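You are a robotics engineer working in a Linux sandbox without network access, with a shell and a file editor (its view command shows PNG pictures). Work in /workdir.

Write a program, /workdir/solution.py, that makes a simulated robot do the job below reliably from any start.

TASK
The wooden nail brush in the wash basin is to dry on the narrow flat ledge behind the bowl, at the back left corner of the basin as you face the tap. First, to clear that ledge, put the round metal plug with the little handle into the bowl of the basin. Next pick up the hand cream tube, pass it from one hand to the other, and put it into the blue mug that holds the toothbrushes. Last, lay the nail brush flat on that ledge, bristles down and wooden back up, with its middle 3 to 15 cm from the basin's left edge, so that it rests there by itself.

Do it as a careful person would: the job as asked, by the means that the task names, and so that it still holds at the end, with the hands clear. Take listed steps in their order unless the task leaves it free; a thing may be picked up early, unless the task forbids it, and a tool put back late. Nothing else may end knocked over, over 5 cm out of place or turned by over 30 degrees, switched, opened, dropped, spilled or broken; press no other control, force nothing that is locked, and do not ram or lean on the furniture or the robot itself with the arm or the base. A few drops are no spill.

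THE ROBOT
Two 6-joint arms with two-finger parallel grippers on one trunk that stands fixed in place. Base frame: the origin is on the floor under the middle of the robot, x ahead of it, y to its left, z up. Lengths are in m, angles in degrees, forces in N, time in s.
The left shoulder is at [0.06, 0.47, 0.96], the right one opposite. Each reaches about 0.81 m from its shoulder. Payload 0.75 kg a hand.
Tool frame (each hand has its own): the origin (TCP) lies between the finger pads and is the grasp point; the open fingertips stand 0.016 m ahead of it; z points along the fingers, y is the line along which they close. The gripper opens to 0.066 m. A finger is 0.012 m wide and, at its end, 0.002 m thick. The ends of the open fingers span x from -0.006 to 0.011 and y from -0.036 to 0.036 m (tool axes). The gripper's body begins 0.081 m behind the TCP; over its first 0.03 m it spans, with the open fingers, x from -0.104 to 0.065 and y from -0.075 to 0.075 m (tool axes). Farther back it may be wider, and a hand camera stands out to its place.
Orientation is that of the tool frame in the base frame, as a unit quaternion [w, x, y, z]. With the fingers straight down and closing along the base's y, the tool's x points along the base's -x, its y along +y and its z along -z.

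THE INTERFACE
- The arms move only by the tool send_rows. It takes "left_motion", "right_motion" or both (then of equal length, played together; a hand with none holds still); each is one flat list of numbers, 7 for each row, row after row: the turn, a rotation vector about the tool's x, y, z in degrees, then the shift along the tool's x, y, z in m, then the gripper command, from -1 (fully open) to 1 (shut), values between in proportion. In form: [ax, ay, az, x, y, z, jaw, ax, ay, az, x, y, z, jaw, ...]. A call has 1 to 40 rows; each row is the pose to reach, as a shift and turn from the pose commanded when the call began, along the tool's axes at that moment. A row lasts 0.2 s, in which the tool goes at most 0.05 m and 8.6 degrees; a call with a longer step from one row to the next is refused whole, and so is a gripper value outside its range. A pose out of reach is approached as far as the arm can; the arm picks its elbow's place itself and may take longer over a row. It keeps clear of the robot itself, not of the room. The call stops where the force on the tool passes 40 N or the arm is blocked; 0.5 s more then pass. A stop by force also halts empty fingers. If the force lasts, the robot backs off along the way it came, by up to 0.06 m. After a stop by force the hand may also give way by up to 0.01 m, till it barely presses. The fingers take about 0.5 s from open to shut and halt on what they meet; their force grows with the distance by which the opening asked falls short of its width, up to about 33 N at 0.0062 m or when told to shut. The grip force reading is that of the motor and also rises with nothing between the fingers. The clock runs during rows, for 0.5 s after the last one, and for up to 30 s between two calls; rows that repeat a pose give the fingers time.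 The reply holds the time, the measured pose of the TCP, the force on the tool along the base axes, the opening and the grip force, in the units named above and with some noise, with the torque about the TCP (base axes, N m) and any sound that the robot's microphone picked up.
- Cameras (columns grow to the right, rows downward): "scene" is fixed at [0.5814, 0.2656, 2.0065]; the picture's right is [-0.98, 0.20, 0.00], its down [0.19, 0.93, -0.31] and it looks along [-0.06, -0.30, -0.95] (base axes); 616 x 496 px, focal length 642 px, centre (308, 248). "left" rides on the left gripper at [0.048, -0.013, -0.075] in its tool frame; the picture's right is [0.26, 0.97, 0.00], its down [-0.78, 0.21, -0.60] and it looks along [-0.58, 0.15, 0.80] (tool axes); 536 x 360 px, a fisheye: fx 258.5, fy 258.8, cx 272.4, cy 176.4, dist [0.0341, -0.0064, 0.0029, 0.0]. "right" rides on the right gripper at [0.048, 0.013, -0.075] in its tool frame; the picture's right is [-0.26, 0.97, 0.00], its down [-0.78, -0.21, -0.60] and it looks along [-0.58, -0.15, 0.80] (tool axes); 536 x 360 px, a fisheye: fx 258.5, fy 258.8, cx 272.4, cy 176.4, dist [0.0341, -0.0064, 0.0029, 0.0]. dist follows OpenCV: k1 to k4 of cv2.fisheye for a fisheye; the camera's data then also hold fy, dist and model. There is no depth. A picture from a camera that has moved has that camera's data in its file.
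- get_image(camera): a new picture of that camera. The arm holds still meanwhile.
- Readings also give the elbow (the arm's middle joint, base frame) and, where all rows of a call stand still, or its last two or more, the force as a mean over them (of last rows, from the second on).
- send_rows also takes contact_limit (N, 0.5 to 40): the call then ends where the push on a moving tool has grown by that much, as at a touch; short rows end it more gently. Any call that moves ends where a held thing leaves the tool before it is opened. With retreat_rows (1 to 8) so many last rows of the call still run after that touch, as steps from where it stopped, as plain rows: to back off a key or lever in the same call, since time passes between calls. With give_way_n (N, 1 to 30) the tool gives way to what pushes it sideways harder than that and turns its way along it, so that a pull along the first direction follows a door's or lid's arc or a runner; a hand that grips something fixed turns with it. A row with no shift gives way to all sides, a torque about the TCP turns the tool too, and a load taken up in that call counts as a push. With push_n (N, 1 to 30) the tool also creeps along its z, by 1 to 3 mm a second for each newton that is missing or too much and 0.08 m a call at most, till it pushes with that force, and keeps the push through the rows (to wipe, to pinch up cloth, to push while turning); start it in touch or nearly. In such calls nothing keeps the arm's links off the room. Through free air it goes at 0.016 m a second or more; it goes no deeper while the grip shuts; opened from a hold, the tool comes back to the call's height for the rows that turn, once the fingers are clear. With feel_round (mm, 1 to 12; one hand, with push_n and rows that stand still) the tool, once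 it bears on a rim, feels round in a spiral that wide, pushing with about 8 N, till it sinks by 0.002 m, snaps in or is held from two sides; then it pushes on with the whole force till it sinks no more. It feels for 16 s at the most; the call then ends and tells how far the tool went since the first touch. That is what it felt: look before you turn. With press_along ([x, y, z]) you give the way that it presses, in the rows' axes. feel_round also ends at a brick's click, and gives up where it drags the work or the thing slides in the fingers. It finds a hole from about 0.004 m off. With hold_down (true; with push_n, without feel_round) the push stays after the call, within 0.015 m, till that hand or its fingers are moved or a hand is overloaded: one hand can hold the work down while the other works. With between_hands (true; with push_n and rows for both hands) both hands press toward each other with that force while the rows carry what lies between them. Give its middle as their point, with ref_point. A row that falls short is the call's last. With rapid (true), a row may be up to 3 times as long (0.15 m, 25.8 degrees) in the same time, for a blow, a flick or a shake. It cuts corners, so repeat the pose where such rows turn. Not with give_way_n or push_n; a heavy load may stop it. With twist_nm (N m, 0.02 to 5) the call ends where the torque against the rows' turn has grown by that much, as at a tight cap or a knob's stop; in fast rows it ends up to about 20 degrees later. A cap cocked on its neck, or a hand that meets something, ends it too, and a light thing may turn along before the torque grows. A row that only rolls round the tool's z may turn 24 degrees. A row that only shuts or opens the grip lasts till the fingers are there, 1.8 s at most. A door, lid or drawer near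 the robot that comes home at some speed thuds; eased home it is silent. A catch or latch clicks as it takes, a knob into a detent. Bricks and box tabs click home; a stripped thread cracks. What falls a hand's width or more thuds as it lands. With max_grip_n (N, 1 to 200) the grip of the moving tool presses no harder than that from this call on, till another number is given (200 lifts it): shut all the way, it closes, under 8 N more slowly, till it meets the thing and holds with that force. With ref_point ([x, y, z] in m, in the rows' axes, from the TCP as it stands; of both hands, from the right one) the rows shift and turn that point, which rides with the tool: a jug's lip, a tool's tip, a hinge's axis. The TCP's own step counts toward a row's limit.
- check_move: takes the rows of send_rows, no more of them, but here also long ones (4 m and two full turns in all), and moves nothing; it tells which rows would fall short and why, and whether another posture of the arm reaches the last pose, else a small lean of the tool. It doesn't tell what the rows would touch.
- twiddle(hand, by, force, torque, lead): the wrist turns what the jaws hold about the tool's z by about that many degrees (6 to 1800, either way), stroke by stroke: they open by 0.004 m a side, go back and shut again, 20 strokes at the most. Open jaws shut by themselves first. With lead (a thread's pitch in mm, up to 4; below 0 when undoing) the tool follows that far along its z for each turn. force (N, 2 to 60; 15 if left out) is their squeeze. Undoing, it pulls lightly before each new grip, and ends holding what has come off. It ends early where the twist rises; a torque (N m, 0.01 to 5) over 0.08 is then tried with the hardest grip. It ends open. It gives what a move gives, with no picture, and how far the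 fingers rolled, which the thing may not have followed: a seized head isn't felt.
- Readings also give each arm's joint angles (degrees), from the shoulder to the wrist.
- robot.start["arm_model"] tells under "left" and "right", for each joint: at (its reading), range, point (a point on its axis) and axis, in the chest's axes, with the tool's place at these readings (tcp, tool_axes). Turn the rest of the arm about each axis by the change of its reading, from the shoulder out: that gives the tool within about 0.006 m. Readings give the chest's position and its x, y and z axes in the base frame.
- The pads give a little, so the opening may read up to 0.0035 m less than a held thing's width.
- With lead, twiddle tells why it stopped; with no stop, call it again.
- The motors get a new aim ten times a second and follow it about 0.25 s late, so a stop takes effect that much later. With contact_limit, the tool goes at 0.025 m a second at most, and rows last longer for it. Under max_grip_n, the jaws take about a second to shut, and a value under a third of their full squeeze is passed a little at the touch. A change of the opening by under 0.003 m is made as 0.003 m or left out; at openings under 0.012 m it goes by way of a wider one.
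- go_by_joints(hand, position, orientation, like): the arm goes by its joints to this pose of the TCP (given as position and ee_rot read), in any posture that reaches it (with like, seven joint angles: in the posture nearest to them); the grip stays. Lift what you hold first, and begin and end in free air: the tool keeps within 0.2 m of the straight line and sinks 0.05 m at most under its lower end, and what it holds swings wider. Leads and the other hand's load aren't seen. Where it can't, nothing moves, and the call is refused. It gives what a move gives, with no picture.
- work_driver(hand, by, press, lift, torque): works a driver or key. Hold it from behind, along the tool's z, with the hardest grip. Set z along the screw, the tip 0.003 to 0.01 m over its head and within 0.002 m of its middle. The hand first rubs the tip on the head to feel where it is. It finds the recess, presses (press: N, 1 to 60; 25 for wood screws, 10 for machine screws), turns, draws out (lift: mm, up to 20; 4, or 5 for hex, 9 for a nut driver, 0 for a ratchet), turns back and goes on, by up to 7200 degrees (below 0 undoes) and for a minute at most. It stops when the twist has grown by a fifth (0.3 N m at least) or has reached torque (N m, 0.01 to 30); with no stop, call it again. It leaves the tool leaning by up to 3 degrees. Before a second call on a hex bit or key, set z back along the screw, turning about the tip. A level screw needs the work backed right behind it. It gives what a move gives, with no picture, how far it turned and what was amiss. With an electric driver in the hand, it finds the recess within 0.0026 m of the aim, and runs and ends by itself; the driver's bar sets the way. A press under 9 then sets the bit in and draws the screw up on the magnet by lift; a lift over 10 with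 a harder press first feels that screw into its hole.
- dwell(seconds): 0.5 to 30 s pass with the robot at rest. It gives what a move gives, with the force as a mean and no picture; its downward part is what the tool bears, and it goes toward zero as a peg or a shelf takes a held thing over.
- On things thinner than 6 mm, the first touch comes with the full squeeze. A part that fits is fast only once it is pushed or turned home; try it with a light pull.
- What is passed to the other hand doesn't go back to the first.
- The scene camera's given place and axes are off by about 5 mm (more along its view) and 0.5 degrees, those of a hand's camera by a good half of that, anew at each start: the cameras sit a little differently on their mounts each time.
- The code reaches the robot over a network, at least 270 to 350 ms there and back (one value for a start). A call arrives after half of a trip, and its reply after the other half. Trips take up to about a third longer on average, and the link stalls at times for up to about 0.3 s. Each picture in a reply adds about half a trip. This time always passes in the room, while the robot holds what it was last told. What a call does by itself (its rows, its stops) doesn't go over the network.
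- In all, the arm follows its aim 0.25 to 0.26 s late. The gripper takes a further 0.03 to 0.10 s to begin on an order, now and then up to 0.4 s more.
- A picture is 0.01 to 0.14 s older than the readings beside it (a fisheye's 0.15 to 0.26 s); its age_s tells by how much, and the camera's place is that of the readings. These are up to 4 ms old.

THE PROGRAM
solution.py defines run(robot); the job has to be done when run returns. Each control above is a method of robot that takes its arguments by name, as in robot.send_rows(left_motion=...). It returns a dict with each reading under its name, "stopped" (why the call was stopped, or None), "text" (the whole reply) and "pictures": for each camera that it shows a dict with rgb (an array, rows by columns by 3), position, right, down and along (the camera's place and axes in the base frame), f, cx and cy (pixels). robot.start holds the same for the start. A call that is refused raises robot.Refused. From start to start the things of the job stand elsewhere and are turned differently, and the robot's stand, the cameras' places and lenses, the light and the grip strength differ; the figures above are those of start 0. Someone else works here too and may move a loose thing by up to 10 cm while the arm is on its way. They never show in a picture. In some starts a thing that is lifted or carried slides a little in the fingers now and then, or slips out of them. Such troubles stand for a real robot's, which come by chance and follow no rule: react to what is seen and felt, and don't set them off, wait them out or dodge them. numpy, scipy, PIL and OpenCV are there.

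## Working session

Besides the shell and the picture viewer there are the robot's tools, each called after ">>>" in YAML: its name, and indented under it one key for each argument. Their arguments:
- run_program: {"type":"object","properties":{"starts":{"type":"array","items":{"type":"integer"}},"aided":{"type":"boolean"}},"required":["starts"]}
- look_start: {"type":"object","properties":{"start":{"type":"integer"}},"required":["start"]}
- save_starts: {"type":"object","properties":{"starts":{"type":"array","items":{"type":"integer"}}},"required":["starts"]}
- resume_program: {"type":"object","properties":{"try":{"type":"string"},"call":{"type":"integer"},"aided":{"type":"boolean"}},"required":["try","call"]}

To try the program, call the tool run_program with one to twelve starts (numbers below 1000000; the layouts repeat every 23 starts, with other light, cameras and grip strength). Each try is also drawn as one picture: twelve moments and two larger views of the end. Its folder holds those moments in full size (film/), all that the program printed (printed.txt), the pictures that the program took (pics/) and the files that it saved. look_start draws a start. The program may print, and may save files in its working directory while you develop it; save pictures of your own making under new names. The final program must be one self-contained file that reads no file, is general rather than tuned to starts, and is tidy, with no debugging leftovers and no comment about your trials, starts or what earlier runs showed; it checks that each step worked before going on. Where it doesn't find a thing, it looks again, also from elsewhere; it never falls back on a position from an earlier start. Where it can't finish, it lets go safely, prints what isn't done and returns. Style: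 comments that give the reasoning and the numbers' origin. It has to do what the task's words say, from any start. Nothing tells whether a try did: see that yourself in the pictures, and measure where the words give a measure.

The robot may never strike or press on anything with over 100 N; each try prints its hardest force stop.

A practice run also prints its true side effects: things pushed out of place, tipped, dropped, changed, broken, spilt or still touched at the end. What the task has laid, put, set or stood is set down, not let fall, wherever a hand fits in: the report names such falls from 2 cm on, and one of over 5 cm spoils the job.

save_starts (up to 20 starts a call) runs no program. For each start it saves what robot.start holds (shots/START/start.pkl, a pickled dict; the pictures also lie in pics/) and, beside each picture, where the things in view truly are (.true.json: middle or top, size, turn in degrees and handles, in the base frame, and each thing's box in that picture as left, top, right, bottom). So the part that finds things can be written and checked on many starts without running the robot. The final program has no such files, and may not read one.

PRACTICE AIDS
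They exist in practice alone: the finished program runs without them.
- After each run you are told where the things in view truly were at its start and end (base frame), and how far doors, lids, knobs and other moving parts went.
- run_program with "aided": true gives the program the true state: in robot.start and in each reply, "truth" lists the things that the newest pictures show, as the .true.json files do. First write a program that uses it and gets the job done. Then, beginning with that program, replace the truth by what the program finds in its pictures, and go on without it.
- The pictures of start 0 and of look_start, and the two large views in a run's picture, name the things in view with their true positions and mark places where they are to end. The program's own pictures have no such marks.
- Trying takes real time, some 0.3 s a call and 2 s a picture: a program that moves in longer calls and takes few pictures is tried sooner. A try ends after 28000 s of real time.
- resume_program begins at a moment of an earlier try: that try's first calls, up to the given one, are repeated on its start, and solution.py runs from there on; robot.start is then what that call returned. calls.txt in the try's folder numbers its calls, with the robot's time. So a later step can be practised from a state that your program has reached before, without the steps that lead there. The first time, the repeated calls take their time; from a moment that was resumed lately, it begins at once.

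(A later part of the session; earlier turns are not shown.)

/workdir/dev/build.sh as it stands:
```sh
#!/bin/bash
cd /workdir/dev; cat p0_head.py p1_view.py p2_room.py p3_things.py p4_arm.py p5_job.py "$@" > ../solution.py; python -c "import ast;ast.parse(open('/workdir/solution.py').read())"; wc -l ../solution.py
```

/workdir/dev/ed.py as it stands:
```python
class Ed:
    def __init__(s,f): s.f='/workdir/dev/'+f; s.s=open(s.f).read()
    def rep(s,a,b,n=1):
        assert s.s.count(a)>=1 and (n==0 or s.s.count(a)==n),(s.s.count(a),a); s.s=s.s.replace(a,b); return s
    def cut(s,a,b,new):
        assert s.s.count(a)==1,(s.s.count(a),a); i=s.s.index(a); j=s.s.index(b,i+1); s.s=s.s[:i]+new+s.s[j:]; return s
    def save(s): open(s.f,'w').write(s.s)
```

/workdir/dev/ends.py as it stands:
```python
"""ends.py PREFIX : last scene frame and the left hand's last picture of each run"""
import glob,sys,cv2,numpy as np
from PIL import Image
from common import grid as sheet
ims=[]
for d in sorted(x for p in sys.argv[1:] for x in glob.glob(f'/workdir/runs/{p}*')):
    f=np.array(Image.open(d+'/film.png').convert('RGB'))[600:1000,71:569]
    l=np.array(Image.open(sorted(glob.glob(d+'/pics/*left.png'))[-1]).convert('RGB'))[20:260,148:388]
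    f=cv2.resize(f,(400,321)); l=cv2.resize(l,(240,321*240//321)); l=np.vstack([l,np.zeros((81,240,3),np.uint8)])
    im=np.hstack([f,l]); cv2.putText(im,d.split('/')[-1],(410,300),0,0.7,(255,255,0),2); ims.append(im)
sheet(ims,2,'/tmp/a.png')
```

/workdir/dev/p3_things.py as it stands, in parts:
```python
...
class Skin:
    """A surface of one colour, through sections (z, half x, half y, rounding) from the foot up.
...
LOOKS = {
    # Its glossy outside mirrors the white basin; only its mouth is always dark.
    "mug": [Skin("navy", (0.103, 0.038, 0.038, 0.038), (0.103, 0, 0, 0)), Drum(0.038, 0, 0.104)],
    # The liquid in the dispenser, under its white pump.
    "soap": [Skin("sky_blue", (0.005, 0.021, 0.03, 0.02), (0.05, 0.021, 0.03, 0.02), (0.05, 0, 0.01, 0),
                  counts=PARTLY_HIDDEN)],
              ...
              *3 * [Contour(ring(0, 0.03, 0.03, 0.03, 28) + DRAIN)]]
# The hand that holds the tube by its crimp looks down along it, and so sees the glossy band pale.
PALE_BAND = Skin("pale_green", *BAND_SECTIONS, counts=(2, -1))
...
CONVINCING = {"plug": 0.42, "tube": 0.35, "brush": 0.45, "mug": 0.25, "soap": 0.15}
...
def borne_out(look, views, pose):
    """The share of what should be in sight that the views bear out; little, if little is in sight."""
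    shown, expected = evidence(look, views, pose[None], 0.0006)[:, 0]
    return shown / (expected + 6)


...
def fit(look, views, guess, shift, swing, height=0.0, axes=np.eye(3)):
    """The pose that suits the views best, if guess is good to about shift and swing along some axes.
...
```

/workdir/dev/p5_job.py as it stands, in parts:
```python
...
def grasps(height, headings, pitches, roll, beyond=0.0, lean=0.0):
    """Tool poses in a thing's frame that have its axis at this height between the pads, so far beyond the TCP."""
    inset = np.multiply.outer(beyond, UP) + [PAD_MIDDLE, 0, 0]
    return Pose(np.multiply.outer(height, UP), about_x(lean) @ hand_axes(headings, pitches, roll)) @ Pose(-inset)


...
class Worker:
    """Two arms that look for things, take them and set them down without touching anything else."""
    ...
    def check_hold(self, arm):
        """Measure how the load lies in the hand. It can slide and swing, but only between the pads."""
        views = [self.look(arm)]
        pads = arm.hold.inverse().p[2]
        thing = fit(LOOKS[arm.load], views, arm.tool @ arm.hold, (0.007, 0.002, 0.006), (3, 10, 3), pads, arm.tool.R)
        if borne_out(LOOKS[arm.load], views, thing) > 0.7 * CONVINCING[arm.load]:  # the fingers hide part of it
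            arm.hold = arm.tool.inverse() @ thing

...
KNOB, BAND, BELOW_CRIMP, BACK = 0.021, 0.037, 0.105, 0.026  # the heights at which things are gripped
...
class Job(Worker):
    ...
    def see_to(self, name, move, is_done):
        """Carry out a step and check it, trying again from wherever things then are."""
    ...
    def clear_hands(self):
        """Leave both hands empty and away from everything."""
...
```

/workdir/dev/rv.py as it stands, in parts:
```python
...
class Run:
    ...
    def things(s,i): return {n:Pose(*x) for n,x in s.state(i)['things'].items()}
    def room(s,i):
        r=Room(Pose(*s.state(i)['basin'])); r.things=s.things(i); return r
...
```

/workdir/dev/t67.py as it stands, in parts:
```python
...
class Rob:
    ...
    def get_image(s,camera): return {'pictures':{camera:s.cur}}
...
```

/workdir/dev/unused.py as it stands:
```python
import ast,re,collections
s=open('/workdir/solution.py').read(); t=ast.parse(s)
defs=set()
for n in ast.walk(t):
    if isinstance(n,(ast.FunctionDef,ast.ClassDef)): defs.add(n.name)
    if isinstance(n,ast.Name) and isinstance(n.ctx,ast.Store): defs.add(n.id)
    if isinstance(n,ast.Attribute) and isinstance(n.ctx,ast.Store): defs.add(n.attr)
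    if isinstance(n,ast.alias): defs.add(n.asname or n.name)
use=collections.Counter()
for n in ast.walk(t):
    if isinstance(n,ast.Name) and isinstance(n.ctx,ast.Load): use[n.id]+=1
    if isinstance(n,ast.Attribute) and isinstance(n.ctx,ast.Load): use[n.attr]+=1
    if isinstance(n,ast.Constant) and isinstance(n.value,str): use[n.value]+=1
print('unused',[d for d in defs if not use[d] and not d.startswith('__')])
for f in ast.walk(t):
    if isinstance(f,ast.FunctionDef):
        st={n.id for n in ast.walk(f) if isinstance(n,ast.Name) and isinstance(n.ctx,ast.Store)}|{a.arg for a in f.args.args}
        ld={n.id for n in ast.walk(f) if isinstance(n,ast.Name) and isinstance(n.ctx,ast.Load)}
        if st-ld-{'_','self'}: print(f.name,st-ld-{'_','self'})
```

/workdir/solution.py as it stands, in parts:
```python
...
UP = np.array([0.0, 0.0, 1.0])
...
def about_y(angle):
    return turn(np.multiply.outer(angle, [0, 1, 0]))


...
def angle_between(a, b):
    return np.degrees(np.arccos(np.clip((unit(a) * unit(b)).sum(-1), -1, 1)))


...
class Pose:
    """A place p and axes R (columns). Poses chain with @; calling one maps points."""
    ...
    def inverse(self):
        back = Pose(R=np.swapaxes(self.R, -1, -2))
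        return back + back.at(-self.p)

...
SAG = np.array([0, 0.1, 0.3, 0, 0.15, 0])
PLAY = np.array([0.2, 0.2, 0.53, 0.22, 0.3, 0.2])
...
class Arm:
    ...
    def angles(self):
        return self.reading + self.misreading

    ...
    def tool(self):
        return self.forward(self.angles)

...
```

```bash
cd /workdir/dev; cat > e92.py <<'E'
from ed import Ed
Ed('p3_things.py').rep('''# The hand that holds the tube by its crimp looks''','''# From straight below and close by, the brush is wood all over, with tufts of bristles far apart.
BRUSH_FROM_BELOW = [*LOOKS["brush"], Skin("wood", (0.014, 0.03, 0, 0), (0.014, 0.0455, 0.016, 0.009))]
# The hand that holds the tube by its crimp looks''').save()
Ed('p5_job.py').rep('''        views = [self.look(arm)]
        pads = arm.hold.inverse().p[2]
        thing = fit(LOOKS[arm.load], views, arm.tool @ arm.hold, (0.007, 0.002, 0.006), (3, 10, 3), pads, arm.tool.R)
        if borne_out(LOOKS[arm.load], views, thing) > 0.7 * CONVINCING[arm.load]:  # the fingers hide part of it
''','''        look, views = LOOKS[arm.load], [self.look(arm)]

        def measure(swing):
            guess = arm.tool @ Pose(R=about_y(swing)) @ arm.hold
            return fit(look, views, guess, (0.007, 0.002, 0.006), (3, 10, 3), arm.hold.inverse().p[2], arm.tool.R)

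        thing = measure(0)
        if arm.load == "brush" and borne_out(look, views, thing) < 0.7:  # so near, it does better unless it swung far
            look = BRUSH_FROM_BELOW
            thing = max(map(measure, range(-90, 91, 45)), key=partial(borne_out, look, views))
        if borne_out(look, views, thing) > 0.7 * CONVINCING[arm.load]:  # the fingers hide part of it
''').save()
E
python e92.py; cat > devswing.py <<'E'

def run(robot):
    start = dict(robot.start); start['pictures'] = {}
    for c in ('scene',):
        r = robot.get_image(camera=c); start['pictures'][c] = r['pictures'][c]
    class R:
        def __getattr__(s, n): return getattr(robot, n)
    w = R(); w.start = start
    Worker.find_basin = lambda self: Pose([0.516, -0.007, 0.812])
    j = Job(w); j.passed = True; j.laid.add('plug'); j.scene_shift = np.array([0, -0.016, 0])
    j.room.things.update(mug=Pose([0.686, -0.222, 0.812]), soap=Pose([0.69, 0.08, 0.812]), plug=Pose([0.554, 0.078, 0.706]), tube=Pose([0.68, -0.215, 0.817]))
    j.left.load, j.left.jaw, j.fetched = 'brush', 0, 'brush'
    j.left.hold = grasps(BACK, 0, 41, 0, 0.005).inverse()
    j.left.slack = SAG / PLAY; j.left.slack[1] = 1
    _ch = Worker.check_hold
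    def ch(self, arm):
        _ch(self, arm); print('hold', arm.hold.inverse().p.round(3), 'tilt', angle_between((arm.tool @ arm.hold).z, UP).round(), 'tool', arm.tool.p.round(3), arm.angles.round())
    Worker.check_hold = ch
    print(j.see_to('brush', j.move_brush, j.brush_is_on_ledge)); j.clear_hands()
E
./build.sh; awk 'length>120' ../solution.py; ./build.sh devswing.py
```

```text
1885 ../solution.py
1904 ../solution.py
```

>>> resume_program:
  try: "029_start59"
  call: 87

```text
start 59: the program ran to its end; ended at 437 s after 77 calls; force stops 1, the hardest at 40 N; side effects: none; picture: runs/036_start59/film.png
truly, at the start (base frame, m): plug middle [0.694, 0.262, 0.824], turned 5.0 degrees; wash basin top [0.467, -0.007, 0.706], turned -90.0 degrees; cream tube middle [0.689, 0.182, 0.874], turned 22.0 degrees; toothbrush mug middle [0.686, -0.222, 0.865], turned -90.0 degrees; nail brush middle [0.46, 0.08, 0.723], turned -90.0 degrees; basin ledge top [0.682, 0.203, 0.812], turned -90.0 degrees; basin tap middle [0.663, -0.007, 0.925], turned to -0.0 degrees (shut 0.0, open 28.0); sea breeze hand soap pump middle [0.682, 0.081, 0.974], slid to -0.0 (shut 0.0, open 0.012)
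truly, at the end (base frame, m): plug middle [0.554, 0.078, 0.718], turned -43.0 degrees; wash basin top [0.467, -0.007, 0.706], turned -90.0 degrees; cream tube middle [0.676, -0.212, 0.879], turned 161.0 degrees; toothbrush mug middle [0.685, -0.225, 0.865], turned -87.0 degrees; nail brush middle [0.675, 0.201, 0.829], turned -20.0 degrees; basin ledge top [0.682, 0.203, 0.812], turned -90.0 degrees; hand towel loop middle [0.703, 0.376, 1.033], turned -90.0 degrees; toothbrush middle [0.677, -0.245, 0.906], turned -93.0 degrees; toothbrush middle [0.693, -0.239, 0.899], turned -98.0 degrees; hand towel middle [0.695, 0.377, 0.754], its own corners [[0.699, 0.376, 1.007], [0.739, 0.318, 0.745], [0.677, 0.405, 0.55], [0.739, 0.385, 0.66]], 10% lying open
truly, parts that move: basin tap turns from 0 (shut) to 28 (open) degrees: -0 at the start, -0 to -0 on the way, -0 at the end; sea breeze hand soap pump slides from 0 (shut) to 12 (open) mm: -0 at the start, -0 to -0 on the way, -0 at the end; extractor fan switch turns from 0 (shut) to 7 (open) degrees: -0 at the start, -0 to -0 on the way, -0 at the end; basin light switch turns from 0 (shut) to 7 (open) degrees: 7 at the start, 7 to 7 on the way, 7 at the end
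hold [0.002 0.001 0.018] tilt 83.0 tool [0.675 0.203 0.882] [-22.  45.  63. -10.  31.  15.]
Trouble in moving the brush: the left hand cannot set the brush down as it holds it.
hold [0.008 0.001 0.019] tilt 117.0 tool [ 0.427 -0.002  0.792] [-49.  46.  74. -13.  37.  30.]
hold [0.009 0.002 0.019] tilt 175.0 tool [0.428 0.025 0.755] [-42.  48.  84. -57.  32. -83.]
hold [-0.034 -0.001  0.012] tilt 176.0 tool [0.428 0.065 0.751] [-37.  47.  89. -60.  37. 101.]
hold [-0.034 -0.     0.012] tilt 82.0 tool [0.603 0.195 0.864] [-44.  60.  77. 114.  77. -46.]
hold [-0.038 -0.008  0.017] tilt 81.0 tool [0.6   0.192 0.859] [-30.  37.  80.  20.  29. -13.]
hold [-0.037 -0.008  0.018] tilt 1.0 tool [0.602 0.212 0.866] [-44.  59.  76. 107.  78. -48.]
hold [0.001 0.    0.029] tilt 6.0 tool [0.638 0.2   0.86 ] [-26.  43.  70.   7.  33.  -5.]
hold [ 0.001 -0.     0.03 ] tilt 2.0 tool [0.675 0.202 0.879] [-24.  47.  59.   1.  37.  -5.]
True
```

```bash
cd /workdir/dev; ./build.sh; python unused.py; cp p[0-5]_*.py bak9/; cp ../solution.py bak9/solution_037.py
```

```text
1885 ../solution.py
unused ['_']
evidence {'row'}
```

>>> run_program:
  starts: [66,67,68,69,70,71,72,73,74,75,76,77]

```text
start 66: the program ran to its end; ended at 254 s after 96 calls; force stops 0; side effects: none; picture: runs/037_start66/film.png
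truly, at the start (base frame, m): plug middle [0.678, 0.309, 0.824], turned 142.0 degrees; wash basin top [0.467, 0.043, 0.706], turned -90.0 degrees; cream tube middle [0.708, 0.215, 0.874], turned 178.0 degrees; toothbrush mug middle [0.686, -0.172, 0.865], turned -90.0 degrees; nail brush middle [0.46, 0.13, 0.723], turned -90.0 degrees; basin ledge top [0.682, 0.253, 0.812], turned -90.0 degrees; basin tap middle [0.663, 0.043, 0.925], turned to -0.0 degrees (shut 0.0, open 28.0)
truly, at the end (base frame, m): plug middle [0.402, 0.024, 0.718], turned 17.0 degrees; wash basin top [0.467, 0.043, 0.706], turned -90.0 degrees; cream tube middle [0.683, -0.157, 0.878], turned -7.0 degrees; toothbrush mug middle [0.685, -0.174, 0.865], turned -88.0 degrees; nail brush middle [0.668, 0.25, 0.829], turned -30.0 degrees; basin ledge top [0.682, 0.253, 0.812], turned -90.0 degrees; hand towel loop middle [0.703, 0.426, 1.033], turned -90.0 degrees; toothbrush middle [0.674, -0.193, 0.904], turned -81.0 degrees; toothbrush middle [0.695, -0.192, 0.904], turned -100.0 degrees; hand towel middle [0.695, 0.426, 0.754], its own corners [[0.699, 0.426, 1.007], [0.739, 0.368, 0.745], [0.677, 0.455, 0.55], [0.739, 0.435, 0.66]], 10% lying open; sea breeze hand soap pump middle [0.682, 0.131, 0.974], slid to -0.0 (shut 0.0, open 0.012)
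truly, parts that move: basin tap turns from 0 (shut) to 28 (open) degrees: -0 at the start, -0 to -0 on the way, -0 at the end; sea breeze hand soap pump slides from 0 (shut) to 12 (open) mm: -0 at the start, -0 to -0 on the way, -0 at the end; extractor fan switch turns from 0 (shut) to 7 (open) degrees: -0 at the start, -0 to -0 on the way, -0 at the end; basin light switch turns from 0 (shut) to 7 (open) degrees: 7 at the start, 7 to 7 on the way, 7 at the end; pendant light switch turns from 0 (shut) to 7 (open) degrees: 7 at the start, 7 to 7 on the way, 7 at the end
The job is done.

start 67: the program ran to its end; ended at 265 s after 97 calls; force stops 0; side effects: none; picture: runs/037_start67/film.png
truly, at the start (base frame, m): plug middle [0.698, 0.2, 0.824], turned -26.0 degrees; wash basin top [0.467, -0.057, 0.706], turned -90.0 degrees; cream tube middle [0.661, 0.109, 0.874], turned 60.0 degrees; toothbrush mug middle [0.686, -0.272, 0.865], turned -90.0 degrees; nail brush middle [0.46, 0.03, 0.723], turned -90.0 degrees; basin ledge top [0.682, 0.153, 0.812], turned -90.0 degrees; basin tap middle [0.663, -0.057, 0.925], turned to -0.0 degrees (shut 0.0, open 28.0); sea breeze hand soap pump middle [0.682, 0.031, 0.974], slid to -0.0 (shut 0.0, open 0.012)
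truly, at the end (base frame, m): plug middle [0.427, -0.073, 0.718], turned -110.0 degrees; wash basin top [0.467, -0.057, 0.706], turned -90.0 degrees; cream tube middle [0.686, -0.254, 0.879], turned -32.0 degrees; toothbrush mug middle [0.686, -0.272, 0.865], turned -90.0 degrees; nail brush middle [0.673, 0.154, 0.829], turned -31.0 degrees; basin ledge top [0.682, 0.153, 0.812], turned -90.0 degrees; hand towel loop middle [0.703, 0.326, 1.033], turned -90.0 degrees; toothbrush middle [0.679, -0.292, 0.904], turned -80.0 degrees; extractor fan switch middle [0.729, 0.403, 1.14], turned to -0.0 degrees (shut 0.0, open 7.0); toothbrush middle [0.697, -0.291, 0.905], turned -91.0 degrees; basin tap middle [0.663, -0.057, 0.925], turned to -0.0 degrees (shut 0.0, open 28.0); hand towel middle [0.695, 0.326, 0.754], its own corners [[0.699, 0.326, 1.007], [0.739, 0.268, 0.745], [0.677, 0.355, 0.55], [0.739, 0.335, 0.66]], 10% lying open
truly, parts that move: basin tap turns from 0 (shut) to 28 (open) degrees: -0 at the start, -0 to -0 on the way, -0 at the end; sea breeze hand soap pump slides from 0 (shut) to 12 (open) mm: -0 at the start, -0 to -0 on the way, -0 at the end; extractor fan switch turns from 0 (shut) to 7 (open) degrees: -0 at the start, -0 to -0 on the way, -0 at the end; basin light switch turns from 0 (shut) to 7 (open) degrees: 7 at the start, 7 to 7 on the way, 7 at the end; pendant light switch turns from 0 (shut) to 7 (open) degrees: 7 at the start, 7 to 7 on the way, 7 at the end
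The job is done.

start 68: the program ran to its end; ended at 255 s after 92 calls; force stops 0; side effects: none; picture: runs/037_start68/film.png
truly, at the start (base frame, m): plug middle [0.673, 0.2, 0.824], turned -81.0 degrees; wash basin top [0.467, -0.057, 0.706], turned -90.0 degrees; cream tube middle [0.654, 0.136, 0.874], turned 18.0 degrees; toothbrush mug middle [0.686, -0.272, 0.865], turned -90.0 degrees; nail brush middle [0.46, 0.03, 0.723], turned -90.0 degrees; basin ledge top [0.682, 0.153, 0.812], turned -90.0 degrees; basin tap middle [0.663, -0.057, 0.925], turned to -0.0 degrees (shut 0.0, open 28.0); sea breeze hand soap pump middle [0.682, 0.031, 0.974], slid to -0.0 (shut 0.0, open 0.012)
truly, at the end (base frame, m): plug middle [0.453, -0.09, 0.718], turned -138.0 degrees; wash basin top [0.467, -0.057, 0.706], turned -90.0 degrees; cream tube middle [0.686, -0.256, 0.878], turned 155.0 degrees; toothbrush mug middle [0.686, -0.273, 0.865], turned -89.0 degrees; nail brush middle [0.672, 0.152, 0.829], turned -19.0 degrees; basin ledge top [0.682, 0.153, 0.812], turned -90.0 degrees; hand towel loop middle [0.703, 0.326, 1.033], turned -90.0 degrees; toothbrush middle [0.684, -0.29, 0.9], turned -54.0 degrees; toothbrush middle [0.702, -0.287, 0.906], turned -68.0 degrees; basin tap middle [0.663, -0.057, 0.925], turned to -0.0 degrees (shut 0.0, open 28.0); hand towel middle [0.695, 0.326, 0.754], its own corners [[0.699, 0.326, 1.007], [0.739, 0.268, 0.745], [0.677, 0.355, 0.55], [0.739, 0.335, 0.66]], 10% lying open
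truly, parts that move: basin tap turns from 0 (shut) to 28 (open) degrees: -0 at the start, -0 to -0 on the way, -0 at the end; sea breeze hand soap pump slides from 0 (shut) to 12 (open) mm: -0 at the start, -0 to -0 on the way, -0 at the end; pendant light switch turns from 0 (shut) to 7 (open) degrees: 7 at the start, 7 to 7 on the way, 7 at the end; extractor fan switch turns from 0 (shut) to 7 (open) degrees: -0 at the start, -0 to -0 on the way, -0 at the end
The job is done.

start 69: the program ran to its end; ended at 266 s after 108 calls; force stops 0; side effects: none; picture: runs/037_start69/film.png
truly, at the start (base frame, m): plug middle [0.668, 0.205, 0.824], turned 146.0 degrees; wash basin top [0.467, -0.057, 0.706], turned -90.0 degrees; cream tube middle [0.669, 0.121, 0.874], turned 107.0 degrees; toothbrush mug middle [0.686, -0.272, 0.865], turned -90.0 degrees; nail brush middle [0.46, 0.03, 0.723], turned -90.0 degrees; basin ledge top [0.682, 0.153, 0.812], turned -90.0 degrees; basin tap middle [0.663, -0.057, 0.925], turned to -0.0 degrees (shut 0.0, open 28.0)
truly, at the end (base frame, m): plug middle [0.473, -0.099, 0.718], turned 108.0 degrees; wash basin top [0.467, -0.057, 0.706], turned -90.0 degrees; cream tube middle [0.703, -0.277, 0.878], turned -32.0 degrees; toothbrush mug middle [0.689, -0.276, 0.865], turned -97.0 degrees; nail brush middle [0.677, 0.151, 0.829], turned -31.0 degrees; basin ledge top [0.682, 0.153, 0.812], turned -90.0 degrees; hand towel loop middle [0.703, 0.326, 1.033], turned -90.0 degrees; toothbrush middle [0.672, -0.285, 0.902], turned -101.0 degrees; extractor fan switch middle [0.729, 0.403, 1.14], turned to -0.0 degrees (shut 0.0, open 7.0); toothbrush middle [0.7, -0.291, 0.899],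 turned -39.0 degrees; basin tap middle [0.663, -0.057, 0.925], turned to -0.0 degrees (shut 0.0, open 28.0); hand towel middle [0.695, 0.326, 0.754], its own corners [[0.699, 0.326, 1.007], [0.739, 0.268, 0.745], [0.677, 0.355, 0.55], [0.739, 0.335, 0.66]], 10% lying open
truly, parts that move: basin tap turns from 0 (shut) to 28 (open) degrees: -0 at the start, -0 to -0 on the way, -0 at the end; sea breeze hand soap pump slides from 0 (shut) to 12 (open) mm: -0 at the start, -0 to -0 on the way, -0 at the end; extractor fan switch turns from 0 (shut) to 7 (open) degrees: -0 at the start, -0 to -0 on the way, -0 at the end; basin light switch turns from 0 (shut) to 7 (open) degrees: 7 at the start, 7 to 7 on the way, 7 at the end; pendant light switch turns from 0 (shut) to 7 (open) degrees: 7 at the start, 7 to 7 on the way, 7 at the end
Trouble in moving the tube: the tube does not show in the mug.
The job is done.

start 70: the program ran to its end; ended at 219 s after 87 calls; force stops 0; side effects: none; picture: runs/037_start70/film.png
truly, at the start (base frame, m): plug middle [0.66, 0.287, 0.824], turned 96.0 degrees; wash basin top [0.467, 0.043, 0.706], turned -90.0 degrees; cream tube middle [0.717, 0.212, 0.874], turned 136.0 degrees; toothbrush mug middle [0.686, -0.172, 0.865], turned -90.0 degrees; nail brush middle [0.46, 0.13, 0.723], turned -90.0 degrees; basin ledge top [0.682, 0.253, 0.812], turned -90.0 degrees; hand towel loop middle [0.703, 0.426, 1.033], turned -90.0 degrees; sea breeze hand soap pump middle [0.682, 0.131, 0.974], slid to -0.0 (shut 0.0, open 0.012); extractor fan switch middle [0.729, 0.503, 1.14], turned to -0.0 degrees (shut 0.0, open 7.0); soap dispenser middle [0.688, 0.131, 0.879], turned -90.0 degrees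; basin tap middle [0.663, 0.043, 0.925], turned to -0.0 degrees (shut 0.0, open 28.0); basin light switch middle [0.729, 0.574, 1.14], turned to 7.0 degrees (shut 0.0, open 7.0)
truly, at the end (base frame, m): plug middle [0.43, 0.009, 0.718], turned 2.0 degrees; wash basin top [0.467, 0.043, 0.706], turned -90.0 degrees; cream tube middle [0.677, -0.162, 0.879], turned -15.0 degrees; toothbrush mug middle [0.684, -0.176, 0.865], turned -86.0 degrees; nail brush middle [0.678, 0.23, 0.829], turned -39.0 degrees; basin ledge top [0.682, 0.253, 0.812], turned -90.0 degrees; hand towel loop middle [0.703, 0.426, 1.033], turned -90.0 degrees; toothbrush middle [0.679, -0.197, 0.905], turned -91.0 degrees; toothbrush middle [0.695, -0.19, 0.9], turned -95.0 degrees; hand towel middle [0.695, 0.427, 0.754], its own corners [[0.699, 0.426, 1.007], [0.739, 0.368, 0.745], [0.677, 0.455, 0.55], [0.739, 0.435, 0.66]], 10% lying open; sea breeze hand soap pump middle [0.682, 0.131, 0.974], slid to -0.0 (shut 0.0, open 0.012)
truly, parts that move: sea breeze hand soap pump slides from 0 (shut) to 12 (open) mm: -0 at the start, -0 to -0 on the way, -0 at the end; extractor fan switch turns from 0 (shut) to 7 (open) degrees: -0 at the start, -0 to -0 on the way, -0 at the end; basin tap turns from 0 (shut) to 28 (open) degrees: -0 at the start, -0 to -0 on the way, -0 at the end; basin light switch turns from 0 (shut) to 7 (open) degrees: 7 at the start, 7 to 7 on the way, 7 at the end; pendant light switch turns from 0 (shut) to 7 (open) degrees: 7 at the start, 7 to 7 on the way, 7 at the end
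The job is done.

start 71: the program ran to its end; ended at 247 s after 91 calls; force stops 0; side effects: none; picture: runs/037_start71/film.png
truly, at the start (base frame, m): plug middle [0.665, 0.212, 0.824], turned 49.0 degrees; wash basin top [0.467, -0.057, 0.706], turned -90.0 degrees; cream tube middle [0.66, 0.133, 0.874], turned -36.0 degrees; toothbrush mug middle [0.686, -0.272, 0.865], turned -90.0 degrees; nail brush middle [0.46, 0.03, 0.723], turned -90.0 degrees; basin ledge top [0.682, 0.153, 0.812], turned -90.0 degrees; basin tap middle [0.663, -0.057, 0.925], turned to -0.0 degrees (shut 0.0, open 28.0); sea breeze hand soap pump middle [0.682, 0.031, 0.974], slid to -0.0 (shut 0.0, open 0.012)
truly, at the end (base frame, m): plug middle [0.428, -0.097, 0.718], turned -38.0 degrees; wash basin top [0.467, -0.057, 0.706], turned -90.0 degrees; cream tube middle [0.678, -0.24, 0.879], turned 143.0 degrees; toothbrush mug middle [0.678, -0.256, 0.865], turned -92.0 degrees; nail brush middle [0.673, 0.151, 0.829], turned -29.0 degrees; basin ledge top [0.682, 0.153, 0.812], turned -90.0 degrees; hand towel loop middle [0.703, 0.326, 1.033], turned -90.0 degrees; toothbrush middle [0.665, -0.274, 0.905], turned -110.0 degrees; extractor fan switch middle [0.729, 0.403, 1.14], turned to -0.0 degrees (shut 0.0, open 7.0); toothbrush middle [0.684, -0.274, 0.901], turned -115.0 degrees; basin tap middle [0.663, -0.057, 0.925], turned to -0.0 degrees (shut 0.0, open 28.0); hand towel middle [0.695, 0.326, 0.754], its own corners [[0.699, 0.326, 1.007], [0.739, 0.268, 0.745], [0.677, 0.355, 0.55], [0.739, 0.335, 0.66]], 10% lying open
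truly, parts that move: basin tap turns from 0 (shut) to 28 (open) degrees: -0 at the start, -0 to -0 on the way, -0 at the end; sea breeze hand soap pump slides from 0 (shut) to 12 (open) mm: -0 at the start, -0 to -0 on the way, -0 at the end; extractor fan switch turns from 0 (shut) to 7 (open) degrees: -0 at the start, -0 to -0 on the way, -0 at the end; pendant light switch turns from 0 (shut) to 7 (open) degrees: 7 at the start, 7 to 7 on the way, 7 at the end; basin light switch turns from 0 (shut) to 7 (open) degrees: 7 at the start, 7 to 7 on the way, 7 at the end
The job is done.

start 72: the program ran to its end; ended at 224 s after 85 calls; force stops 0; side effects: none; picture: runs/037_start72/film.png
truly, at the start (base frame, m): plug middle [0.659, 0.231, 0.824], turned 13.0 degrees; wash basin top [0.467, -0.007, 0.706], turned -90.0 degrees; cream tube middle [0.656, 0.156, 0.874], turned 16.0 degrees; toothbrush mug middle [0.686, -0.222, 0.865], turned -90.0 degrees; nail brush middle [0.46, 0.08, 0.723], turned -90.0 degrees; basin ledge top [0.682, 0.203, 0.812], turned -90.0 degrees; basin tap middle [0.663, -0.007, 0.925], turned to -0.0 degrees (shut 0.0, open 28.0)
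truly, at the end (base frame, m): plug middle [0.473, -0.066, 0.718], turned -22.0 degrees; wash basin top [0.467, -0.007, 0.706], turned -90.0 degrees; cream tube middle [0.68, -0.211, 0.878], turned 153.0 degrees; toothbrush mug middle [0.684, -0.226, 0.865], turned -87.0 degrees; nail brush middle [0.678, 0.204, 0.829], turned -30.0 degrees; basin ledge top [0.682, 0.203, 0.812], turned -90.0 degrees; hand towel loop middle [0.703, 0.376, 1.033], turned -90.0 degrees; toothbrush middle [0.674, -0.246, 0.905], turned -82.0 degrees; toothbrush middle [0.694, -0.244, 0.903], turned -100.0 degrees; hand towel middle [0.695, 0.377, 0.754], its own corners [[0.699, 0.376, 1.007], [0.739, 0.318, 0.745], [0.677, 0.405, 0.55], [0.739, 0.385, 0.66]], 10% lying open
truly, parts that move: basin tap turns from 0 (shut) to 28 (open) degrees: -0 at the start, -0 to -0 on the way, -0 at the end; sea breeze hand soap pump slides from 0 (shut) to 12 (open) mm: -0 at the start, -0 to -0 on the way, -0 at the end; basin light switch turns from 0 (shut) to 7 (open) degrees: 7 at the start, 7 to 7 on the way, 7 at the end; pendant light switch turns from 0 (shut) to 7 (open) degrees: 7 at the start, 7 to 7 on the way, 7 at the end; extractor fan switch turns from 0 (shut) to 7 (open) degrees: -0 at the start, -0 to -0 on the way, -0 at the end
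The job is done.

start 73: the program ran to its end; ended at 249 s after 92 calls; force stops 0; side effects: none; picture: runs/037_start73/film.png
truly, at the start (base frame, m): plug middle [0.672, 0.186, 0.824], turned 132.0 degrees; wash basin top [0.467, -0.057, 0.706], turned -90.0 degrees; cream tube middle [0.649, 0.108, 0.874], turned -28.0 degrees; toothbrush mug middle [0.686, -0.272, 0.865], turned -90.0 degrees; nail brush middle [0.46, 0.03, 0.723], turned -90.0 degrees; basin ledge top [0.682, 0.153, 0.812], turned -90.0 degrees; basin tap middle [0.663, -0.057, 0.925], turned to -0.0 degrees (shut 0.0, open 28.0)
truly, at the end (base frame, m): plug middle [0.443, -0.102, 0.718], turned 74.0 degrees; wash basin top [0.467, -0.057, 0.706], turned -90.0 degrees; cream tube middle [0.683, -0.258, 0.878], turned 159.0 degrees; toothbrush mug middle [0.685, -0.275, 0.865], turned -88.0 degrees; nail brush middle [0.67, 0.15, 0.829], turned -30.0 degrees; basin ledge top [0.682, 0.153, 0.812], turned -90.0 degrees; hand towel loop middle [0.703, 0.326, 1.033], turned -90.0 degrees; toothbrush middle [0.673, -0.294, 0.905], turned -89.0 degrees; extractor fan switch middle [0.729, 0.403, 1.14], turned to -0.0 degrees (shut 0.0, open 7.0); basin light switch middle [0.729, 0.474, 1.14], turned to 7.0 degrees (shut 0.0, open 7.0); toothbrush middle [0.693, -0.294, 0.903], turned -105.0 degrees; pendant light switch middle [0.729, 0.545, 1.14], turned to 7.0 degrees (shut 0.0, open 7.0); basin tap middle [0.663, -0.057, 0.925], turned to -0.0 degrees (shut 0.0, open 28.0); hand towel middle [0.695, 0.326, 0.754], its own corners [[0.699, 0.326, 1.007], [0.739, 0.268, 0.745], [0.677, 0.355, 0.55], [0.739, 0.335, 0.66]], 10% lying open
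truly, parts that move: basin tap turns from 0 (shut) to 28 (open) degrees: -0 at the start, -0 to -0 on the way, -0 at the end; sea breeze hand soap pump slides from 0 (shut) to 12 (open) mm: -0 at the start, -0 to -0 on the way, -0 at the end; extractor fan switch turns from 0 (shut) to 7 (open) degrees: -0 at the start, -0 to -0 on the way, -0 at the end; basin light switch turns from 0 (shut) to 7 (open) degrees: 7 at the start, 7 to 7 on the way, 7 at the end; pendant light switch turns from 0 (shut) to 7 (open) degrees: 7 at the start, 7 to 7 on the way, 7 at the end
The job is done.

start 74: the program ran to its end; ended at 394 s after 143 calls; force stops 0; side effects: none; picture: runs/037_start74/film.png
truly, at the start (base frame, m): plug middle [0.694, 0.2, 0.824], turned -179.0 degrees; wash basin top [0.467, -0.057, 0.706], turned -90.0 degrees; cream tube middle [0.663, 0.139, 0.874], turned 18.0 degrees; toothbrush mug middle [0.686, -0.272, 0.865], turned -90.0 degrees; nail brush middle [0.46, 0.03, 0.723], turned -90.0 degrees; basin ledge top [0.682, 0.153, 0.812], turned -90.0 degrees; basin tap middle [0.663, -0.057, 0.925], turned to -0.0 degrees (shut 0.0, open 28.0)
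truly, at the end (base frame, m): plug middle [0.416, -0.081, 0.718], turned 126.0 degrees; wash basin top [0.467, -0.057, 0.706], turned -90.0 degrees; cream tube middle [0.683, -0.255, 0.878], turned 158.0 degrees; toothbrush mug middle [0.686, -0.272, 0.865], turned -90.0 degrees; nail brush middle [0.666, 0.15, 0.829], turned -31.0 degrees; basin ledge top [0.682, 0.153, 0.812], turned -90.0 degrees; hand towel loop middle [0.703, 0.326, 1.033], turned -90.0 degrees; toothbrush middle [0.678, -0.292, 0.905], turned -89.0 degrees; toothbrush middle [0.697, -0.288, 0.902], turned -102.0 degrees; basin tap middle [0.663, -0.057, 0.925], turned to -0.0 degrees (shut 0.0, open 28.0); hand towel middle [0.695, 0.327, 0.754], its own corners [[0.699, 0.326, 1.007], [0.739, 0.268, 0.745], [0.677, 0.355, 0.55], [0.739, 0.335, 0.66]], 10% lying open
truly, parts that move: basin tap turns from 0 (shut) to 28 (open) degrees: -0 at the start, -0 to -0 on the way, -0 at the end; sea breeze hand soap pump slides from 0 (shut) to 12 (open) mm: -0 at the start, -0 to -0 on the way, -0 at the end; pendant light switch turns from 0 (shut) to 7 (open) degrees: 7 at the start, 7 to 7 on the way, 7 at the end; extractor fan switch turns from 0 (shut) to 7 (open) degrees: -0 at the start, -0 to -0 on the way, -0 at the end; basin light switch turns from 0 (shut) to 7 (open) degrees: 7 at the start, 7 to 7 on the way, 7 at the end
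Trouble in moving the plug: the tube had to be put aside first.
Trouble in moving the tube: the tube has shifted in the left hand.
The job is done.

start 75: the program ran to its end; ended at 248 s after 95 calls; force stops 0; side effects: none; picture: runs/037_start75/film.png
truly, at the start (base frame, m): plug middle [0.647, 0.254, 0.824], turned 165.0 degrees; wash basin top [0.467, -0.007, 0.706], turned -90.0 degrees; cream tube middle [0.695, 0.175, 0.874], turned 94.0 degrees; toothbrush mug middle [0.686, -0.222, 0.865], turned -90.0 degrees; nail brush middle [0.46, 0.08, 0.723], turned -90.0 degrees; basin ledge top [0.682, 0.203, 0.812], turned -90.0 degrees; basin tap middle [0.663, -0.007, 0.925], turned to -0.0 degrees (shut 0.0, open 28.0)
truly, at the end (base frame, m): plug middle [0.387, -0.003, 0.718], turned 35.0 degrees; wash basin top [0.467, -0.007, 0.706], turned -90.0 degrees; cream tube middle [0.678, -0.208, 0.879], turned -26.0 degrees; toothbrush mug middle [0.686, -0.222, 0.865], turned -89.0 degrees; nail brush middle [0.661, 0.198, 0.829], turned -19.0 degrees; basin ledge top [0.682, 0.203, 0.812], turned -90.0 degrees; hand towel loop middle [0.703, 0.376, 1.033], turned -90.0 degrees; toothbrush middle [0.678, -0.243, 0.905], turned -84.0 degrees; toothbrush middle [0.694, -0.239, 0.902], turned -94.0 degrees; hand towel middle [0.695, 0.376, 0.754], its own corners [[0.699, 0.376, 1.007], [0.739, 0.318, 0.745], [0.677, 0.405, 0.55], [0.739, 0.385, 0.66]], 10% lying open
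truly, parts that move: basin tap turns from 0 (shut) to 28 (open) degrees: -0 at the start, -0 to -0 on the way, -0 at the end; sea breeze hand soap pump slides from 0 (shut) to 12 (open) mm: -0 at the start, -0 to -0 on the way, -0 at the end; pendant light switch turns from 0 (shut) to 7 (open) degrees: 7 at the start, 7 to 7 on the way, 7 at the end; extractor fan switch turns from 0 (shut) to 7 (open) degrees: -0 at the start, -0 to -0 on the way, -0 at the end; basin light switch turns from 0 (shut) to 7 (open) degrees: 7 at the start, 7 to 7 on the way, 7 at the end
The job is done.

start 76: the program ran to its end; ended at 295 s after 104 calls; force stops 0; side effects: none; picture: runs/037_start76/film.png
truly, at the start (base frame, m): plug middle [0.663, 0.189, 0.824], turned 98.0 degrees; wash basin top [0.467, -0.057, 0.706], turned -90.0 degrees; cream tube middle [0.687, 0.121, 0.874], turned 16.0 degrees; toothbrush mug middle [0.686, -0.272, 0.865], turned -90.0 degrees; nail brush middle [0.46, 0.03, 0.723], turned -90.0 degrees; basin ledge top [0.682, 0.153, 0.812], turned -90.0 degrees; basin tap middle [0.663, -0.057, 0.925], turned to -0.0 degrees (shut 0.0, open 28.0); sea breeze hand soap pump middle [0.682, 0.031, 0.974], slid to -0.0 (shut 0.0, open 0.012); hand towel loop middle [0.703, 0.326, 1.033], turned -90.0 degrees
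truly, at the end (base frame, m): plug middle [0.405, -0.057, 0.718], turned -4.0 degrees; wash basin top [0.467, -0.057, 0.706], turned -90.0 degrees; cream tube middle [0.683, -0.259, 0.878], turned 155.0 degrees; toothbrush mug middle [0.685, -0.277, 0.865], turned -88.0 degrees; nail brush middle [0.67, 0.155, 0.829], turned -30.0 degrees; basin ledge top [0.682, 0.153, 0.812], turned -90.0 degrees; hand towel loop middle [0.703, 0.326, 1.033], turned -90.0 degrees; toothbrush middle [0.678, -0.297, 0.904], turned -73.0 degrees; toothbrush middle [0.697, -0.295, 0.904], turned -89.0 degrees; basin tap middle [0.663, -0.057, 0.925], turned to -0.0 degrees (shut 0.0, open 28.0); hand towel middle [0.695, 0.326, 0.754], its own corners [[0.699, 0.326, 1.007], [0.739, 0.268, 0.745], [0.677, 0.355, 0.55], [0.739, 0.335, 0.66]], 10% lying open
truly, parts that move: basin tap turns from 0 (shut) to 28 (open) degrees: -0 at the start, -0 to -0 on the way, -0 at the end; sea breeze hand soap pump slides from 0 (shut) to 12 (open) mm: -0 at the start, -0 to -0 on the way, -0 at the end; extractor fan switch turns from 0 (shut) to 7 (open) degrees: -0 at the start, -0 to -0 on the way, -0 at the end; basin light switch turns from 0 (shut) to 7 (open) degrees: 7 at the start, 7 to 7 on the way, 7 at the end; pendant light switch turns from 0 (shut) to 7 (open) degrees: 7 at the start, 7 to 7 on the way, 7 at the end
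Trouble in moving the plug: the left hand shut to 0.000 m, which is not the plug.
The job is done.

start 77: the program ran to its end; ended at 250 s after 96 calls; force stops 0; side effects: none; picture: runs/037_start77/film.png
truly, at the start (base frame, m): plug middle [0.658, 0.202, 0.824], turned -178.0 degrees; wash basin top [0.467, -0.057, 0.706], turned -90.0 degrees; cream tube middle [0.661, 0.134, 0.874], turned 152.0 degrees; toothbrush mug middle [0.686, -0.272, 0.865], turned -90.0 degrees; nail brush middle [0.46, 0.03, 0.723], turned -90.0 degrees; basin ledge top [0.682, 0.153, 0.812], turned -90.0 degrees; hand towel loop middle [0.703, 0.326, 1.033], turned -90.0 degrees; sea breeze hand soap pump middle [0.682, 0.031, 0.974], slid to -0.0 (shut 0.0, open 0.012)
truly, at the end (base frame, m): plug middle [0.432, -0.066, 0.718], turned 107.0 degrees; wash basin top [0.467, -0.057, 0.706], turned -90.0 degrees; cream tube middle [0.68, -0.26, 0.878], turned -24.0 degrees; toothbrush mug middle [0.684, -0.276, 0.865], turned -87.0 degrees; nail brush middle [0.677, 0.152, 0.829], turned -30.0 degrees; basin ledge top [0.682, 0.153, 0.812], turned -90.0 degrees; hand towel loop middle [0.703, 0.326, 1.033], turned -90.0 degrees; toothbrush middle [0.678, -0.296, 0.903], turned -63.0 degrees; toothbrush middle [0.698, -0.293, 0.905], turned -77.0 degrees; basin tap middle [0.663, -0.057, 0.925], turned to -0.0 degrees (shut 0.0, open 28.0); hand towel middle [0.695, 0.326, 0.754], its own corners [[0.699, 0.326, 1.007], [0.739, 0.268, 0.745], [0.677, 0.355, 0.55], [0.739, 0.335, 0.66]], 10% lying open
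truly, parts that move: sea breeze hand soap pump slides from 0 (shut) to 12 (open) mm: -0 at the start, -0 to -0 on the way, -0 at the end; basin tap turns from 0 (shut) to 28 (open) degrees: -0 at the start, -0 to -0 on the way, -0 at the end; extractor fan switch turns from 0 (shut) to 7 (open) degrees: -0 at the start, -0 to -0 on the way, -0 at the end; basin light switch turns from 0 (shut) to 7 (open) degrees: 7 at the start, 7 to 7 on the way, 7 at the end
The job is done.
```

```bash
cd /workdir/dev; python ends.py 037; ls -la /tmp/a.png; cmp /workdir/solution.py bak9/solution_037.py && echo same; wc -l /workdir/solution.py; grep -n -i -E "open\(|imwrite|pickle|truth|np\.save|np\.load|start [0-9]|trial|debug" /workdir/solution.py
```

```text
-rw-r--r-- 1 agent agent 3055231 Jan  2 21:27 /tmp/a.png
same
1885 /workdir/solution.py
```

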